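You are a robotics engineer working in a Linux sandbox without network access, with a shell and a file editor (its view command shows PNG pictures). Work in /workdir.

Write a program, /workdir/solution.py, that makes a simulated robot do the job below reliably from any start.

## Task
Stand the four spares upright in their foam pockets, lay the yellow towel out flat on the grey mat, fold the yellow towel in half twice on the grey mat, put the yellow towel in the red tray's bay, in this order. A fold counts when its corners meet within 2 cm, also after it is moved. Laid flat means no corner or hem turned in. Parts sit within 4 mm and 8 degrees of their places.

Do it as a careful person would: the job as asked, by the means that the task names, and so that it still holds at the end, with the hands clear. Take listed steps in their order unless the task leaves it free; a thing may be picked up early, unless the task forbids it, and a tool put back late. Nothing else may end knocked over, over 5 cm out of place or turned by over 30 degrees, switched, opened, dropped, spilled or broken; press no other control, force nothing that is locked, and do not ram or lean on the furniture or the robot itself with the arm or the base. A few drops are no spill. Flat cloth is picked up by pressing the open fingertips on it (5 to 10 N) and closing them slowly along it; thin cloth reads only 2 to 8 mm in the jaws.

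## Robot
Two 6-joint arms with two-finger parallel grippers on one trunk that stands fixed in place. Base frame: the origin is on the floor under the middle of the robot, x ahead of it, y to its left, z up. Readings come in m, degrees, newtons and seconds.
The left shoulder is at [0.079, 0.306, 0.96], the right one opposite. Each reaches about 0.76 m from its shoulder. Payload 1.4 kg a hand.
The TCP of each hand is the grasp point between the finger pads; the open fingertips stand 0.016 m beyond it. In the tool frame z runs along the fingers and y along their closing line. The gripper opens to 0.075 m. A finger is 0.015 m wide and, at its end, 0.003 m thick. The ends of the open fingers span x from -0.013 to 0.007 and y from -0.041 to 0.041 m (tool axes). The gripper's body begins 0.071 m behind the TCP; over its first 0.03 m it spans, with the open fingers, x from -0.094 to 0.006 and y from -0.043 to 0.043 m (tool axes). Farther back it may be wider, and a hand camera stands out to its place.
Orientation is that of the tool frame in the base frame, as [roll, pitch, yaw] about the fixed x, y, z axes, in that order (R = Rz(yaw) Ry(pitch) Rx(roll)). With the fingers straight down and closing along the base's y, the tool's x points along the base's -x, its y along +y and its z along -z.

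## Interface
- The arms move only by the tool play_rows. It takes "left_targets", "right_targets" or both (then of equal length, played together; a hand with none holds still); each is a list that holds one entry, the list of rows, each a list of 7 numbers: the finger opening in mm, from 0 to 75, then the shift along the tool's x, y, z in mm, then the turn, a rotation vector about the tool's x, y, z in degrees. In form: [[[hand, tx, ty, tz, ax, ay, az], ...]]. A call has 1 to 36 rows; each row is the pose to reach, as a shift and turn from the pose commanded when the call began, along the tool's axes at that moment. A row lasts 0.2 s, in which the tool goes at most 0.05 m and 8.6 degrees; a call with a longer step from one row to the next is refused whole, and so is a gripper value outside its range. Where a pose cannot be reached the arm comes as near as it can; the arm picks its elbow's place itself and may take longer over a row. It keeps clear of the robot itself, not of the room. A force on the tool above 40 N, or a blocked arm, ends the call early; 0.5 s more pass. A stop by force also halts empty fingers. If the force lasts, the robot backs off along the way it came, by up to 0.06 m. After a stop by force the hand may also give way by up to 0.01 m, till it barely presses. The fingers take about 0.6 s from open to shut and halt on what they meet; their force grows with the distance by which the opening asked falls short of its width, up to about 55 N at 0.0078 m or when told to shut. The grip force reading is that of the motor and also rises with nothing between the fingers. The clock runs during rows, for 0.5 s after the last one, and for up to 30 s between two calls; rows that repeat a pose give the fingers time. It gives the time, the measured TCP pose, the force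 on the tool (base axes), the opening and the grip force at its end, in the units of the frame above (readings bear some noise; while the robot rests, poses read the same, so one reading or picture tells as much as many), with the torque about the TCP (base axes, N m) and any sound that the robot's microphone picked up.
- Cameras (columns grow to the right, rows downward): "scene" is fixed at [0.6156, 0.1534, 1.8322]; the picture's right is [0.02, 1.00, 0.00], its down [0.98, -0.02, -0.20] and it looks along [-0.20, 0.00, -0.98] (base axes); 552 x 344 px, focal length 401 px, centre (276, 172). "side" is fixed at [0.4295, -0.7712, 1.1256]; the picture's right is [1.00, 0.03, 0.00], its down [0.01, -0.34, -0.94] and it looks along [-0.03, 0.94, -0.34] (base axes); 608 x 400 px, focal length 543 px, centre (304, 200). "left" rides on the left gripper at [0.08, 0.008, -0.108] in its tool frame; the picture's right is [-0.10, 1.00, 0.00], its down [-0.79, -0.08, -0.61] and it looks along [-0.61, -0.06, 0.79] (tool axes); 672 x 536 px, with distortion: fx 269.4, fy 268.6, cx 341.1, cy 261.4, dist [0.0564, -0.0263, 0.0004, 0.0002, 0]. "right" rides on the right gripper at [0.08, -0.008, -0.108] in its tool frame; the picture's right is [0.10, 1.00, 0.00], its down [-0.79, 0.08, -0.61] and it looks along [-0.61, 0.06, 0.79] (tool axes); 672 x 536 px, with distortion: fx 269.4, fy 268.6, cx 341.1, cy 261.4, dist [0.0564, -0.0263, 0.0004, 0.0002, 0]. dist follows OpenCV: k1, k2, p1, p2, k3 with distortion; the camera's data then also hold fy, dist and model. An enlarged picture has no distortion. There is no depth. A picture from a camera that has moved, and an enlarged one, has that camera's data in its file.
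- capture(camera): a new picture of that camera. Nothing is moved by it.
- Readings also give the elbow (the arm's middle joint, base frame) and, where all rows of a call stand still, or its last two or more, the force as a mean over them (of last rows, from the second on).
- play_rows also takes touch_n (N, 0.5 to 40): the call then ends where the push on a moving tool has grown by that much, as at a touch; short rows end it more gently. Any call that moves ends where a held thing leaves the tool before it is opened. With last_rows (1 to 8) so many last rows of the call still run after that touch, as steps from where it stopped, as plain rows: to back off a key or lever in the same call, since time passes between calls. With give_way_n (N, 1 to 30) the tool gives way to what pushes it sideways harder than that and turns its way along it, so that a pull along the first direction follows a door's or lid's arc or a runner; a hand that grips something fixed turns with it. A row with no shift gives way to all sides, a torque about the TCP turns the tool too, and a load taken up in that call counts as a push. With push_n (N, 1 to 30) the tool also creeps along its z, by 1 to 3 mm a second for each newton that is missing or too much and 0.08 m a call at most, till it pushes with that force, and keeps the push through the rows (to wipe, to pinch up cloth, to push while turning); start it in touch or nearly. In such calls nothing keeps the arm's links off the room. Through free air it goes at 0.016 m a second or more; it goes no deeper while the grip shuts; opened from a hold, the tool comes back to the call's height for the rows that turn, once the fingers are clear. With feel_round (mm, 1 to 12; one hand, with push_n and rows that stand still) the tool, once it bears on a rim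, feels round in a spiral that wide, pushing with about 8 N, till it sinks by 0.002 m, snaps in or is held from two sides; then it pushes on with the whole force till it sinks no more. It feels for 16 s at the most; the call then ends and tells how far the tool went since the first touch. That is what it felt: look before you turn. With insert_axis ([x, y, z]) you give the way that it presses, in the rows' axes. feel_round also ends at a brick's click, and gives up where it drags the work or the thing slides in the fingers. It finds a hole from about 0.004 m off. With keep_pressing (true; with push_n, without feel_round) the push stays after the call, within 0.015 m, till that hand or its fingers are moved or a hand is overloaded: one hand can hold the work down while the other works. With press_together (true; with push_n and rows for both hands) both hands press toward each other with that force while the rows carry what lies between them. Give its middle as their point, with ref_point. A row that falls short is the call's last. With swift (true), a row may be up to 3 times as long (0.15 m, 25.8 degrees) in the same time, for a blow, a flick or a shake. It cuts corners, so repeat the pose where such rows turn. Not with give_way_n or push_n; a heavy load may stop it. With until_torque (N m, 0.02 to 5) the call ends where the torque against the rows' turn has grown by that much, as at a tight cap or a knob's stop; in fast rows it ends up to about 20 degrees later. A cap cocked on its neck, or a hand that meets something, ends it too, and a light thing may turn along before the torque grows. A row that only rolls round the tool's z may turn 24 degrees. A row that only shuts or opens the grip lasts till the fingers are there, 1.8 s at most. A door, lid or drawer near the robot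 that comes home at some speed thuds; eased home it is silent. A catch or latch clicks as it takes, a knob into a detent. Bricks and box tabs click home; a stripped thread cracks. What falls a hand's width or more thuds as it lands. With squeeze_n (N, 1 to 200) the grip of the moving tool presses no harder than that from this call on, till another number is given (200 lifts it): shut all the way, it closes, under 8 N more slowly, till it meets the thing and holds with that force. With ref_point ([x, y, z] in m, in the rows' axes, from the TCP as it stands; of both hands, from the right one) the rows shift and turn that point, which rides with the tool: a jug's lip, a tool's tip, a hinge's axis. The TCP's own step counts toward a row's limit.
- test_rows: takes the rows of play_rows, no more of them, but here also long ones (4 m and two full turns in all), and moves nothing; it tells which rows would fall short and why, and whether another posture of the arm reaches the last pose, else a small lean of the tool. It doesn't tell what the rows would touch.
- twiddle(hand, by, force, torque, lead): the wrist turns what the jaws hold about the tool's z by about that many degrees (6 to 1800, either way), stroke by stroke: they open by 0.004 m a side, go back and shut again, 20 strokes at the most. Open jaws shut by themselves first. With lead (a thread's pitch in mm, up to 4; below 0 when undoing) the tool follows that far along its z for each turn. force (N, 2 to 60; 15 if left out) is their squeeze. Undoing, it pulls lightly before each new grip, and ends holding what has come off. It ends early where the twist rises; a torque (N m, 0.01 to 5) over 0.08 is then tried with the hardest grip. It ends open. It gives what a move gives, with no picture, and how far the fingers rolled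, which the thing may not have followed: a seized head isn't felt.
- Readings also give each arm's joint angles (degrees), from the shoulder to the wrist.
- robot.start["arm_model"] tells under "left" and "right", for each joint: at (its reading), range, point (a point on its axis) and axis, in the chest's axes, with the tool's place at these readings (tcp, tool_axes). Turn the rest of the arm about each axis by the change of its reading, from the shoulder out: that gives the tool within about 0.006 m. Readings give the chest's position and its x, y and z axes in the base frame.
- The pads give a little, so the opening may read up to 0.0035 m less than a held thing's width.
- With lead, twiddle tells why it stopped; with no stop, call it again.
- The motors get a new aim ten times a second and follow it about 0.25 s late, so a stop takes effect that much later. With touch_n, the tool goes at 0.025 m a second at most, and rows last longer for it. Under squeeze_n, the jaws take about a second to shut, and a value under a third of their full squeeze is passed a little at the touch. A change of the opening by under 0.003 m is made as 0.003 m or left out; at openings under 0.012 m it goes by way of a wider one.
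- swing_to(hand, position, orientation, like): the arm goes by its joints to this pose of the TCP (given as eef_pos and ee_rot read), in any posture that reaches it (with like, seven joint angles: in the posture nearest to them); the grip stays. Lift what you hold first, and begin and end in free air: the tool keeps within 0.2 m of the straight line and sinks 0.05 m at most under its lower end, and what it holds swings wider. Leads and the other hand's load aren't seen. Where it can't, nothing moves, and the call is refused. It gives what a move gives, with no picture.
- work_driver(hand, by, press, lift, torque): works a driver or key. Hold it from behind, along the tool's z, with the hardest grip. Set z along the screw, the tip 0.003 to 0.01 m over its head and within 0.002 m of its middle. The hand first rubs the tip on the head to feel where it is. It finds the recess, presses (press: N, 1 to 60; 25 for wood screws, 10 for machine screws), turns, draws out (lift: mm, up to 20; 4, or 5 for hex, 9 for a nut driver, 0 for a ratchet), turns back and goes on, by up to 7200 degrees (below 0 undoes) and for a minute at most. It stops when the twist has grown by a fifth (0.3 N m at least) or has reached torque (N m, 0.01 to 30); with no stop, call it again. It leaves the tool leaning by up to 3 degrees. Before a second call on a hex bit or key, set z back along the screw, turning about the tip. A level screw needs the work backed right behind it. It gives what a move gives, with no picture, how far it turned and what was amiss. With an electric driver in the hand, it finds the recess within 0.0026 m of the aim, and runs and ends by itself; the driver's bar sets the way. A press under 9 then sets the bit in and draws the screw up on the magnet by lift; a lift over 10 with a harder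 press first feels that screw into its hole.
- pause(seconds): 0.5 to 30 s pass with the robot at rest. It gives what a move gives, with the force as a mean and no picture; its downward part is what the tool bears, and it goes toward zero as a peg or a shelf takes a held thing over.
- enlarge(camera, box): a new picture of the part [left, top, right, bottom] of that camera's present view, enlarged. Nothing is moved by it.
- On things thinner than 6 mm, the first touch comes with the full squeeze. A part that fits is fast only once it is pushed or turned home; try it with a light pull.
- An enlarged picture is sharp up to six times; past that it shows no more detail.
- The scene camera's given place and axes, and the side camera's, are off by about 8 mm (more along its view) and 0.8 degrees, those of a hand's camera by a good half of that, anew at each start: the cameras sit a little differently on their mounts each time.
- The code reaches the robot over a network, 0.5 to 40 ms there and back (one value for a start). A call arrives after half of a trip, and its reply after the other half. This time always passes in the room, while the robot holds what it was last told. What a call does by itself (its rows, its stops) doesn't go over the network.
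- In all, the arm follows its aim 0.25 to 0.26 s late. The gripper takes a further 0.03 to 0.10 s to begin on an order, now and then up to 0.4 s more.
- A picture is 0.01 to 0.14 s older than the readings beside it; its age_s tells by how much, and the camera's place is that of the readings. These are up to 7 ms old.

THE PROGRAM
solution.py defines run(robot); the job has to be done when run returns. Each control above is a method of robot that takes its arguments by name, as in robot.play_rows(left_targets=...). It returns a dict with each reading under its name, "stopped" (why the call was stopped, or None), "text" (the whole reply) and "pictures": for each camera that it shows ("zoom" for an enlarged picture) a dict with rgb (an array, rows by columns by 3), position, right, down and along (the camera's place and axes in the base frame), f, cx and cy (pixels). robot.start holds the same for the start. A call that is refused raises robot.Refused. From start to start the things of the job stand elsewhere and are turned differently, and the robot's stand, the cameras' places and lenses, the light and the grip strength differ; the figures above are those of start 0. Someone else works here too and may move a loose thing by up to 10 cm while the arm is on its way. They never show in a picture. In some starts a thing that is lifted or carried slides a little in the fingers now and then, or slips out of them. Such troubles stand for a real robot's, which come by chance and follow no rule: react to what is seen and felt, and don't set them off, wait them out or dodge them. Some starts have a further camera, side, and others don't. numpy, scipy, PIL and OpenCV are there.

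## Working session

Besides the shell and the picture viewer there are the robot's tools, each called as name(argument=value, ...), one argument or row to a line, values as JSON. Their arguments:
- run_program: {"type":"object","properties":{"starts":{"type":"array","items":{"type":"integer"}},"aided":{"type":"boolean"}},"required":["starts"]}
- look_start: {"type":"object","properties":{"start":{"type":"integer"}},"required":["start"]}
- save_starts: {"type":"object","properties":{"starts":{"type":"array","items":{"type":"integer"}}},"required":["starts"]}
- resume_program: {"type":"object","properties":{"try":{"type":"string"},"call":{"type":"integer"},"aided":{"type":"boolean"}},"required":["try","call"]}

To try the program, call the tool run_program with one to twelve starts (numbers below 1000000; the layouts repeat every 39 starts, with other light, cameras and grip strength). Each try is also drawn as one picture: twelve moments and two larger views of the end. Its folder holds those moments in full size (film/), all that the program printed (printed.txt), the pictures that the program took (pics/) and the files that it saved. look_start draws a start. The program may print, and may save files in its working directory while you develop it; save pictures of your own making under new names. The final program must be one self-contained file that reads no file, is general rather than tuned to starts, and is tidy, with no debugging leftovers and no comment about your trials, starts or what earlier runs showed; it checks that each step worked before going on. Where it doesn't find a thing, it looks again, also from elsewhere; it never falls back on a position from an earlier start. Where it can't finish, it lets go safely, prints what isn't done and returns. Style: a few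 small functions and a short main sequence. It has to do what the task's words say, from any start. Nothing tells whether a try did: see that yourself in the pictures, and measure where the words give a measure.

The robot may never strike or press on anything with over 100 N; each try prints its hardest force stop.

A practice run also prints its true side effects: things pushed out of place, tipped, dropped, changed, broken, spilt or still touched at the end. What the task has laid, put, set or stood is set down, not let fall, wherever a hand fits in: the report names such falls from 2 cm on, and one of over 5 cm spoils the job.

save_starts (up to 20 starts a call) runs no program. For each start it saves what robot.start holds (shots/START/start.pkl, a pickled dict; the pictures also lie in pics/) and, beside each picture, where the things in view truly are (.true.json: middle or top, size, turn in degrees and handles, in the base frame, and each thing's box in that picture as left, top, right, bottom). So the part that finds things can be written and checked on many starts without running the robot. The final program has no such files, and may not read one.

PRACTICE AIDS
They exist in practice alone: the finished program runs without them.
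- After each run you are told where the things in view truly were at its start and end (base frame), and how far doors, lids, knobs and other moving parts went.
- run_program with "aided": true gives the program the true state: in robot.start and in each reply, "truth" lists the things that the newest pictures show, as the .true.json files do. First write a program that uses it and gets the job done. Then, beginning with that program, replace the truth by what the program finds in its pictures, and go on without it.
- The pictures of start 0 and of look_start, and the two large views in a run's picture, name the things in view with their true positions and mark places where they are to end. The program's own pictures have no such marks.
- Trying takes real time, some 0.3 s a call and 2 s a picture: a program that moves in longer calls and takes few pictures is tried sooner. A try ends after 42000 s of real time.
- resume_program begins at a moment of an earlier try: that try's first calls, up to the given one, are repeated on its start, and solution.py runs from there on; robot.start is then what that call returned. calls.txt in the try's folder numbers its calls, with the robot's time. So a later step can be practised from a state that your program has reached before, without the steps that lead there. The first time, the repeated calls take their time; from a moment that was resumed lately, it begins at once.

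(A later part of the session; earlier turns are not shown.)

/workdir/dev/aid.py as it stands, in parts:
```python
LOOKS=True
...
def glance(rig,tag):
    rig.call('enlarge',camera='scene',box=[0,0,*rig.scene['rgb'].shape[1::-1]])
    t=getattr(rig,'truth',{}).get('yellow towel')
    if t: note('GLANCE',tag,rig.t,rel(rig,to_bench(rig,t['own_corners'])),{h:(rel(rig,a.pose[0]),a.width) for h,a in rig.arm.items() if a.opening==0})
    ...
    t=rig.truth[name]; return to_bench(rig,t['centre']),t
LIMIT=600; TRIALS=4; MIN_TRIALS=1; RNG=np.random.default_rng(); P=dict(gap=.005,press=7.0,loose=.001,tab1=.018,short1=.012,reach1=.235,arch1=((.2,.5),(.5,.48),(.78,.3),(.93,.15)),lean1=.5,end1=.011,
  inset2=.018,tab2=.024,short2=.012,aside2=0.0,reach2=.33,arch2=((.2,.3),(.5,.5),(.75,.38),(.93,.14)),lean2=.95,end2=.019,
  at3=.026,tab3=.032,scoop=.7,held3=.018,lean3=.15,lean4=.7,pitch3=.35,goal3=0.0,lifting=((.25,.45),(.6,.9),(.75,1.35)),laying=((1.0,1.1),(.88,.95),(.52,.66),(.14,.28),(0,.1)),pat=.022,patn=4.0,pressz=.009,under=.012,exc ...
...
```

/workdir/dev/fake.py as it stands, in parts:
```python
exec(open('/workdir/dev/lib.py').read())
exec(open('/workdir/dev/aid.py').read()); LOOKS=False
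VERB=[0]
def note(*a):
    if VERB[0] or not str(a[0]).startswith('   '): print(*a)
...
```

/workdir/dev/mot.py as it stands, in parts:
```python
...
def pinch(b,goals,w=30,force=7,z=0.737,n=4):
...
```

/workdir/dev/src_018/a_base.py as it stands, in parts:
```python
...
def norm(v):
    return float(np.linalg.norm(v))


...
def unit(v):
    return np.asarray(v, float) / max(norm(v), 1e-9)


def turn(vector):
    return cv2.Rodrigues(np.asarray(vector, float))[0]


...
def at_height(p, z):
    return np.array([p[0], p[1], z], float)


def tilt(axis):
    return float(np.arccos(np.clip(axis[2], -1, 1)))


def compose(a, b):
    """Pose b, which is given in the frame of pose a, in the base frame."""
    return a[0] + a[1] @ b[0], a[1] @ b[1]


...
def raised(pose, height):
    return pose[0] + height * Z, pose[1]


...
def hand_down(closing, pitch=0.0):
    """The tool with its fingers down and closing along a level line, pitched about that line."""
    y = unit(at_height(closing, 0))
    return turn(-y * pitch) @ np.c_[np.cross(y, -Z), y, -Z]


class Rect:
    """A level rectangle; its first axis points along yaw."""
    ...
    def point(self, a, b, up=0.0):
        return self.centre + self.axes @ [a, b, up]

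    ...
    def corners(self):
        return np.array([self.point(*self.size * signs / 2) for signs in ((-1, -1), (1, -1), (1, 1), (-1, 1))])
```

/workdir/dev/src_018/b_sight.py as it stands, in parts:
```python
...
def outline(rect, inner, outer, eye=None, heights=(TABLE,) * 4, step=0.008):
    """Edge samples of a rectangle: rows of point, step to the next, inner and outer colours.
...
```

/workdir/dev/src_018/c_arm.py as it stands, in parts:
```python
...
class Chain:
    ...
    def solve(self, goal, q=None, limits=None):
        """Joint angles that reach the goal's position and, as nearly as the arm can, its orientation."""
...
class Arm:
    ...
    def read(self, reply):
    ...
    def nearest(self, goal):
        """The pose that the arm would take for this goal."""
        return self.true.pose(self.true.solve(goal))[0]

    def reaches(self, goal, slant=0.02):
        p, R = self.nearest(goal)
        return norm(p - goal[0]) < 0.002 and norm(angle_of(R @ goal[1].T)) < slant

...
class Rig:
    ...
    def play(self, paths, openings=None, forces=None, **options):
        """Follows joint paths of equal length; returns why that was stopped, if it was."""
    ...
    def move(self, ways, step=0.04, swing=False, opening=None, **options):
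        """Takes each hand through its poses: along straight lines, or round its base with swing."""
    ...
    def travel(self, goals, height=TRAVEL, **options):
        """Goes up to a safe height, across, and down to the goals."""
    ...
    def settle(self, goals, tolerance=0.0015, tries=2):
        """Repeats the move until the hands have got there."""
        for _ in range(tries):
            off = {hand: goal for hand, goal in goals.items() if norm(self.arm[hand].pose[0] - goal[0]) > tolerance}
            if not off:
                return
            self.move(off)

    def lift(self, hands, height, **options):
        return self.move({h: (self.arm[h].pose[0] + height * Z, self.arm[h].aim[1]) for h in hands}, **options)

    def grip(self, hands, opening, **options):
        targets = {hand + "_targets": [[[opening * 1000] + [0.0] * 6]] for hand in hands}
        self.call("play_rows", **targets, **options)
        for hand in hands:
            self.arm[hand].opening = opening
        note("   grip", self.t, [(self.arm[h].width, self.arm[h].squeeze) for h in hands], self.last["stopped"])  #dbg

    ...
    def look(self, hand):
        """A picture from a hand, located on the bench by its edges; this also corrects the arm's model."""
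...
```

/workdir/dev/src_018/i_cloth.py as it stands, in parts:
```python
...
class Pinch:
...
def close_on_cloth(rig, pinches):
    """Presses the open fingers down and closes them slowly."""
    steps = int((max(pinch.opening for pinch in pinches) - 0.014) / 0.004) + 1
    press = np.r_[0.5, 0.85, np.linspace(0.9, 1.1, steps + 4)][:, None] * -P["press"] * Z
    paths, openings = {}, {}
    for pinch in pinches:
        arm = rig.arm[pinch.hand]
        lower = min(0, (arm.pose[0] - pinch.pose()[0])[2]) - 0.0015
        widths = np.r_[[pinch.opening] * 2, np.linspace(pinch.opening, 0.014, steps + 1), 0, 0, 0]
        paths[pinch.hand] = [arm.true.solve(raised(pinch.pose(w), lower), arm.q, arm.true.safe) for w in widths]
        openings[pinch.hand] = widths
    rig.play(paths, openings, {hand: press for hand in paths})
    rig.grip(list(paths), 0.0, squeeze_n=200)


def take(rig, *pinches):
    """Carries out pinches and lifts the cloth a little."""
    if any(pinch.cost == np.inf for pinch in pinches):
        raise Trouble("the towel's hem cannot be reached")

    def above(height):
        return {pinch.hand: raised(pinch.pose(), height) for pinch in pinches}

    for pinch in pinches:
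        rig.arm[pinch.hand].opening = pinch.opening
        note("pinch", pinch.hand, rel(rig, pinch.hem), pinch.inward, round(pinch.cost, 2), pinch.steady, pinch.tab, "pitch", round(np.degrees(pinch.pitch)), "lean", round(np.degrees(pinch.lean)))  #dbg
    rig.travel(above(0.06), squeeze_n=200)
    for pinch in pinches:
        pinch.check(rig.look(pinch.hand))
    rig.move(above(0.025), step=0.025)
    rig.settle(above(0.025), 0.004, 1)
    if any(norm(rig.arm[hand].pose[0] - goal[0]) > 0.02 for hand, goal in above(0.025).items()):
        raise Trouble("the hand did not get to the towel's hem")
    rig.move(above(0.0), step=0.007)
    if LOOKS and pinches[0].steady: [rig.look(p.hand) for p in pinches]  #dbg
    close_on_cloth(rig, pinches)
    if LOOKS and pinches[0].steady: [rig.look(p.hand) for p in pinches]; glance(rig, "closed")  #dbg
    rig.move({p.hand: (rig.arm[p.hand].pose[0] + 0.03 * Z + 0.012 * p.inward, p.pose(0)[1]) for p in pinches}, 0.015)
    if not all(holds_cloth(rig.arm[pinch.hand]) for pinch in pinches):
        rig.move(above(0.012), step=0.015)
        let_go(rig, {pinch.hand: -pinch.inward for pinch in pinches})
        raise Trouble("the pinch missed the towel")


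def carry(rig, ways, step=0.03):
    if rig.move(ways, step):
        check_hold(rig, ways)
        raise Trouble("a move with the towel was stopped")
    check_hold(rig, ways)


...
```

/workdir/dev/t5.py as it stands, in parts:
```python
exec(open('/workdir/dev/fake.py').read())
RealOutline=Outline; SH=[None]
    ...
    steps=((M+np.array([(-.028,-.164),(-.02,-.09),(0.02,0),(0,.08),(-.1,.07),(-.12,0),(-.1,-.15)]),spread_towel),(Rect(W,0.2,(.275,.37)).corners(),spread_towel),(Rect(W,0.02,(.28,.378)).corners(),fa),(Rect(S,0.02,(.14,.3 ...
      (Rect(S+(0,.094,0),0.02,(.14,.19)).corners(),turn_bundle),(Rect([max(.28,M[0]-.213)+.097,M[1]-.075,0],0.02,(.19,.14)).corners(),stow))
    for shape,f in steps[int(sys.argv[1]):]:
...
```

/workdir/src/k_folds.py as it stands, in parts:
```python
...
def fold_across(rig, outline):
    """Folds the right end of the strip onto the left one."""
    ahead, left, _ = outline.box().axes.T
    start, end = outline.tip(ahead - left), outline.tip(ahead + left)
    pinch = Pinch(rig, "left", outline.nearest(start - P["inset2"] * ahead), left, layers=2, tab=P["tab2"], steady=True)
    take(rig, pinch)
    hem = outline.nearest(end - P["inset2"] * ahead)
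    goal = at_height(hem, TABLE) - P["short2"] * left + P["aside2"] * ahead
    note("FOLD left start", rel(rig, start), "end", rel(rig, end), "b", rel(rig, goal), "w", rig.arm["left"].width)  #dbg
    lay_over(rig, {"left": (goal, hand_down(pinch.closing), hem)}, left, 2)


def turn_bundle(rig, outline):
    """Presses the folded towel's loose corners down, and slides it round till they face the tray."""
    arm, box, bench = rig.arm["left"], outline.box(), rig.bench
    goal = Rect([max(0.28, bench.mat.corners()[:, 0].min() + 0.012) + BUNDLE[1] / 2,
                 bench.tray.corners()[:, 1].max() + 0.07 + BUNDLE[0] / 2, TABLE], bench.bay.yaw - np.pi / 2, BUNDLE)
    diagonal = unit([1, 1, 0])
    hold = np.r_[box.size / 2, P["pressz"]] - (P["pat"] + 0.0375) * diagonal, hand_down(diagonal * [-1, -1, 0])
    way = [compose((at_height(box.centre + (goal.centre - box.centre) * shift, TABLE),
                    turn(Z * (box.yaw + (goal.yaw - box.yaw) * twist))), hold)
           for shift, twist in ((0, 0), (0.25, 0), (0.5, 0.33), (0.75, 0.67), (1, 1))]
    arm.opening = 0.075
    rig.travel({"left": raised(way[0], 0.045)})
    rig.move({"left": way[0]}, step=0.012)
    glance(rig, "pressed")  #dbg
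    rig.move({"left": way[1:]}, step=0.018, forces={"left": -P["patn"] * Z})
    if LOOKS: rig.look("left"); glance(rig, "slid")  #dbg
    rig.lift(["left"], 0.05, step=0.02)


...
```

```bash
cd /workdir; python3 - <<'E'
import re
s=open('src/k_folds.py').read()
i=s.index('def turn_bundle')
s=s[:i]+'''def corner_hold(box):
    """The pose in which the open fingers rest on the folded towel, in line with its loose corner, in its frame."""
    diagonal = unit([*box.size, 0])
    return np.r_[box.size / 2, 4 * LAYER] - (P["pat"] + 0.0375) * diagonal, hand_down(-diagonal)


def turn_bundle(rig, outline):
    """Presses on the folded towel and slides it round, so that the right hand reaches its loose corners."""
    arm, box, bench = rig.arm["left"], outline.box(), rig.bench
    goal = Rect([max(0.27, bench.mat.corners()[:, 0].min() + 0.015) + BUNDLE[1] / 2,
                 bench.tray.corners()[:, 1].max() + 0.04 + BUNDLE[0] / 2, TABLE], bench.bay.yaw + np.pi / 2, BUNDLE)
    way = [compose((at_height(box.centre + (goal.centre - box.centre) * shift, TABLE - 0.002),
                    turn(Z * (box.yaw + (goal.yaw - box.yaw) * twist))), corner_hold(box))
           for shift, twist in ((0, 0), (0.25, 0), (0.5, 0.4), (0.75, 0.8), (1, 1))]
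    way = [(p, turn(Z * np.pi) @ R) for p, R in way]
    arm.opening = 0.075
    rig.travel({"left": raised(way[0], 0.045)})
    rig.move({"left": way[0]}, step=0.012)
    glance(rig, "pressed")  #dbg
    rig.move({"left": way[1:]}, step=0.018, forces={"left": -P["patn"] * Z})
    if LOOKS: rig.look("left"); glance(rig, "slid")  #dbg
    rig.lift(["left"], 0.05, step=0.02)


def stow(rig, outline, bay=None):
    """Pinches up a ridge of the folded towel at its loose corners, and lays the towel in the bay."""
    arm, box, bay = rig.arm["right"], outline.box(), bay or rig.bench.bay
    box = Rect(at_height(box.centre, TABLE), box.yaw + np.pi / 2, box.size[::-1])
    p, R = compose(box.pose, corner_hold(box))
    R = max((R, turn(Z * np.pi) @ R), key=lambda R: R[:, 0] @ (arm.base - p))
    inward = unit(at_height(box.centre - p, 0))
    grasp = next((p, hand_down(R[:, 1], pitch)) for pitch in np.arange(8) * 0.07 if arm.reaches((p, hand_down(R[:, 1], pitch))))
    arm.opening = 0.075
    rig.travel({"right": raised(grasp, 0.05)})
    rig.look("right")
    rig.move({"right": grasp}, step=0.012)
    q = arm.true.solve(raised(grasp, -0.002), arm.q, arm.true.safe)
    for widths in ([0.075] * 3 + list(np.linspace(0.075, 0.055, 6)), np.linspace(0.051, 0.035, 5), list(np.linspace(0.031, 0.015, 5)) + [0] * 3):
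        rig.play({"right": [q] * len(widths)}, {"right": widths}, {"right": -P["press3"] * Z})
        if LOOKS: rig.look("right"); glance(rig, "closing")  #dbg
    rig.grip(["right"], 0.0, squeeze_n=200)
    note("STOW w", arm.width, np.degrees(tilt(-grasp[1][:, 2])))  #dbg
    length = norm(box.size) - P["pat"] - 0.0375 - 0.01

    def pose(place, back, up, spin=np.eye(3)):
        return place + (spin @ inward * back + up * Z) * length, spin @ R

    spin = turn(Z * (bay.yaw + np.pi / 2 - box.yaw))
    goal = bay.point(P["goal3"], 0, 4 * LAYER) + spin @ (at_height(p - box.centre, 0) + 0.028 * inward)
    carry(rig, {"right": [pose(p, *point) for point in P["lifting"]]}, step=0.025)
    if LOOKS: rig.look("right"); glance(rig, "lifted")  #dbg
    carry(rig, {"right": pose(goal, P["laying"][0][0], P["lifting"][-1][1], spin)}, step=0.025)
    if LOOKS: rig.look("right"); glance(rig, "hanging")  #dbg
    carry(rig, {"right": [pose(goal, *point, spin) for point in P["laying"]]}, step=0.02)
    if LOOKS: rig.look("right"); glance(rig, "placed")  #dbg
    widths = np.r_[0, 0, 0, np.linspace(arm.width, 0.075, 13), 0.075]
    path = [arm.true.solve((goal - max(0, w - arm.width) / 2 * spin @ inward - 0.002 * Z, spin @ R), arm.q, arm.true.safe) for w in widths]
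    rig.play({"right": path}, {"right": widths}, {"right": -P["press4"] * Z})
    if LOOKS: rig.look("right"); glance(rig, "opened")  #dbg
    rig.lift(["right"], 0.06, step=0.02)
    if LOOKS: rig.look("right"); glance(rig, "left")  #dbg
'''
s=s.replace('''    take(rig, pinch)
    hem = outline.nearest(end''','''    take(rig, pinch)
    hem = outline.nearest(end''')
open('src/k_folds.py','w').write(s)
s=open('src/i_cloth.py').read()
s=s.replace("press = np.r_[0.5, 0.85, np.linspace(0.9, 1.1, steps + 4)]","press = np.r_[0.5, 0.85, 0.9, 0.9, np.linspace(0.9, 1.1, steps + 4)]").replace("[pinch.opening] * 2,","[pinch.opening] * 4,")
s=s.replace("    rig.settle(above(0.025), 0.004, 1)\n","    rig.settle(above(0.025), 0.006, 1)\n")
open('src/i_cloth.py','w').write(s)
s=open('dev/aid.py').read()
s=s.replace("gap=.005","gap=.007").replace("loose=.001","loose=.0025").replace("tab2=.024,short2=.012","tab2=.027,short2=.012")
s=re.sub(r"at3=.026.*pressz=.009,","press3=8.0,press4=4.0,goal3=0.0,lifting=((.2,.4),(.5,.85),(.6,1.45)),laying=((1.0,1.15),(.88,.95),(.5,.62),(.1,.24),(0,.1),(0,.02)),pat=.024,patn=4.0,",s)
open('dev/aid.py','w').write(s)
s=open('dev/t5.py').read()
s=s.replace("Rect([max(.28,M[0]-.213)+.097,M[1]-.075,0]","Rect([max(.27,M[0]-.21)+.097,M[1]-.105,0]")
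open('dev/t5.py','w').write(s)
s=open('dev/fake.py').read()
E
python3 dev/t5.py 4 17 0 9 14 2 2>&1 | cut -c1-170 | grep -v TOWEL
```

```text
===== 17 [0.54  0.085] [0.4725 0.1    0.735 ]
   end tilt [array([-0.,  0.]), array([ 0., -0.])]
STOW w 0.003 0.0
   end tilt [array([ 0., -0.]), array([1., 0.])]
time 52.1
===== 0 [0.54  0.185] [0.4725 0.2    0.735 ]
   end tilt [array([ 0., -0.]), array([ 0., -0.])]
STOW w 0.003 8.021409131831547
   end tilt [array([ 0., -0.]), array([1., 0.])]
time 52.7
===== 9 [0.39  0.135] [0.4375 0.15   0.735 ]
   end tilt [array([ 0., -0.]), array([ 0., -0.])]
STOW w 0.003 0.0
   end tilt [array([ 0., -0.]), array([1., 0.])]
time 52.3
===== 14 [0.39  0.235] [0.4375 0.25   0.735 ]
   end tilt [array([ 1., -0.]), array([0., 0.])]
STOW w 0.003 12.032113697747281
   end tilt [array([ 0., -0.]), array([1., 1.])]
time 51.5
===== 2 [0.49  0.235] [0.4375 0.2457 0.735 ]
   end tilt [array([ 1., -0.]), array([0., 0.])]
STOW w 0.003 12.032113697747281
   end tilt [array([ 0., -0.]), array([1., 0.])]
time 51.7
```

```bash
cd /workdir; ls; wc -l src/*.py dev/head.py dev/aid.py; cat solution.py
```

```text
dev
mont.py
pics
runs
shots
solution.py
src
start0
v
   127 src/a_base.py
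   220 src/b_sight.py
   341 src/c_arm.py
    65 src/d_room.py
   186 src/e_spare_sight.py
   136 src/f_spare_plans.py
   263 src/g_spare_moves.py
    77 src/h_outline.py
   171 src/i_cloth.py
   173 src/j_towel.py
   128 src/k_folds.py
    55 src/l_main.py
     2 dev/head.py
    53 dev/aid.py
  1997 total
import glob, traceback
for _f in sorted(glob.glob('/workdir/src/[a-z]_*.py'))+['/workdir/dev/aid.py']: exec(compile(open(_f).read(),_f,'exec'))
FROM={1:('018_start1',38),16:('018_start16',40),9:('018_start9',42),17:('018_start17',46)}
def run(robot):
    t0=time.time(); k=which(robot); rig=revive(robot,*FROM[k]); note('WALL',time.ctime())
    try:
        survey(rig)
        for step in (fold_across,turn_bundle,stow):
            o=see_towel(rig); map_for_cloth(rig); note('STEP',step.__name__,rig.t); step(rig,o)
        o=see_towel(rig); is_folded(o,BUNDLE); note('STOW outside',rig.bench.bay.outside(o.points).max())
    except Exception: note('END',traceback.format_exc())
    note('END',rig.t,time.ctime())
```

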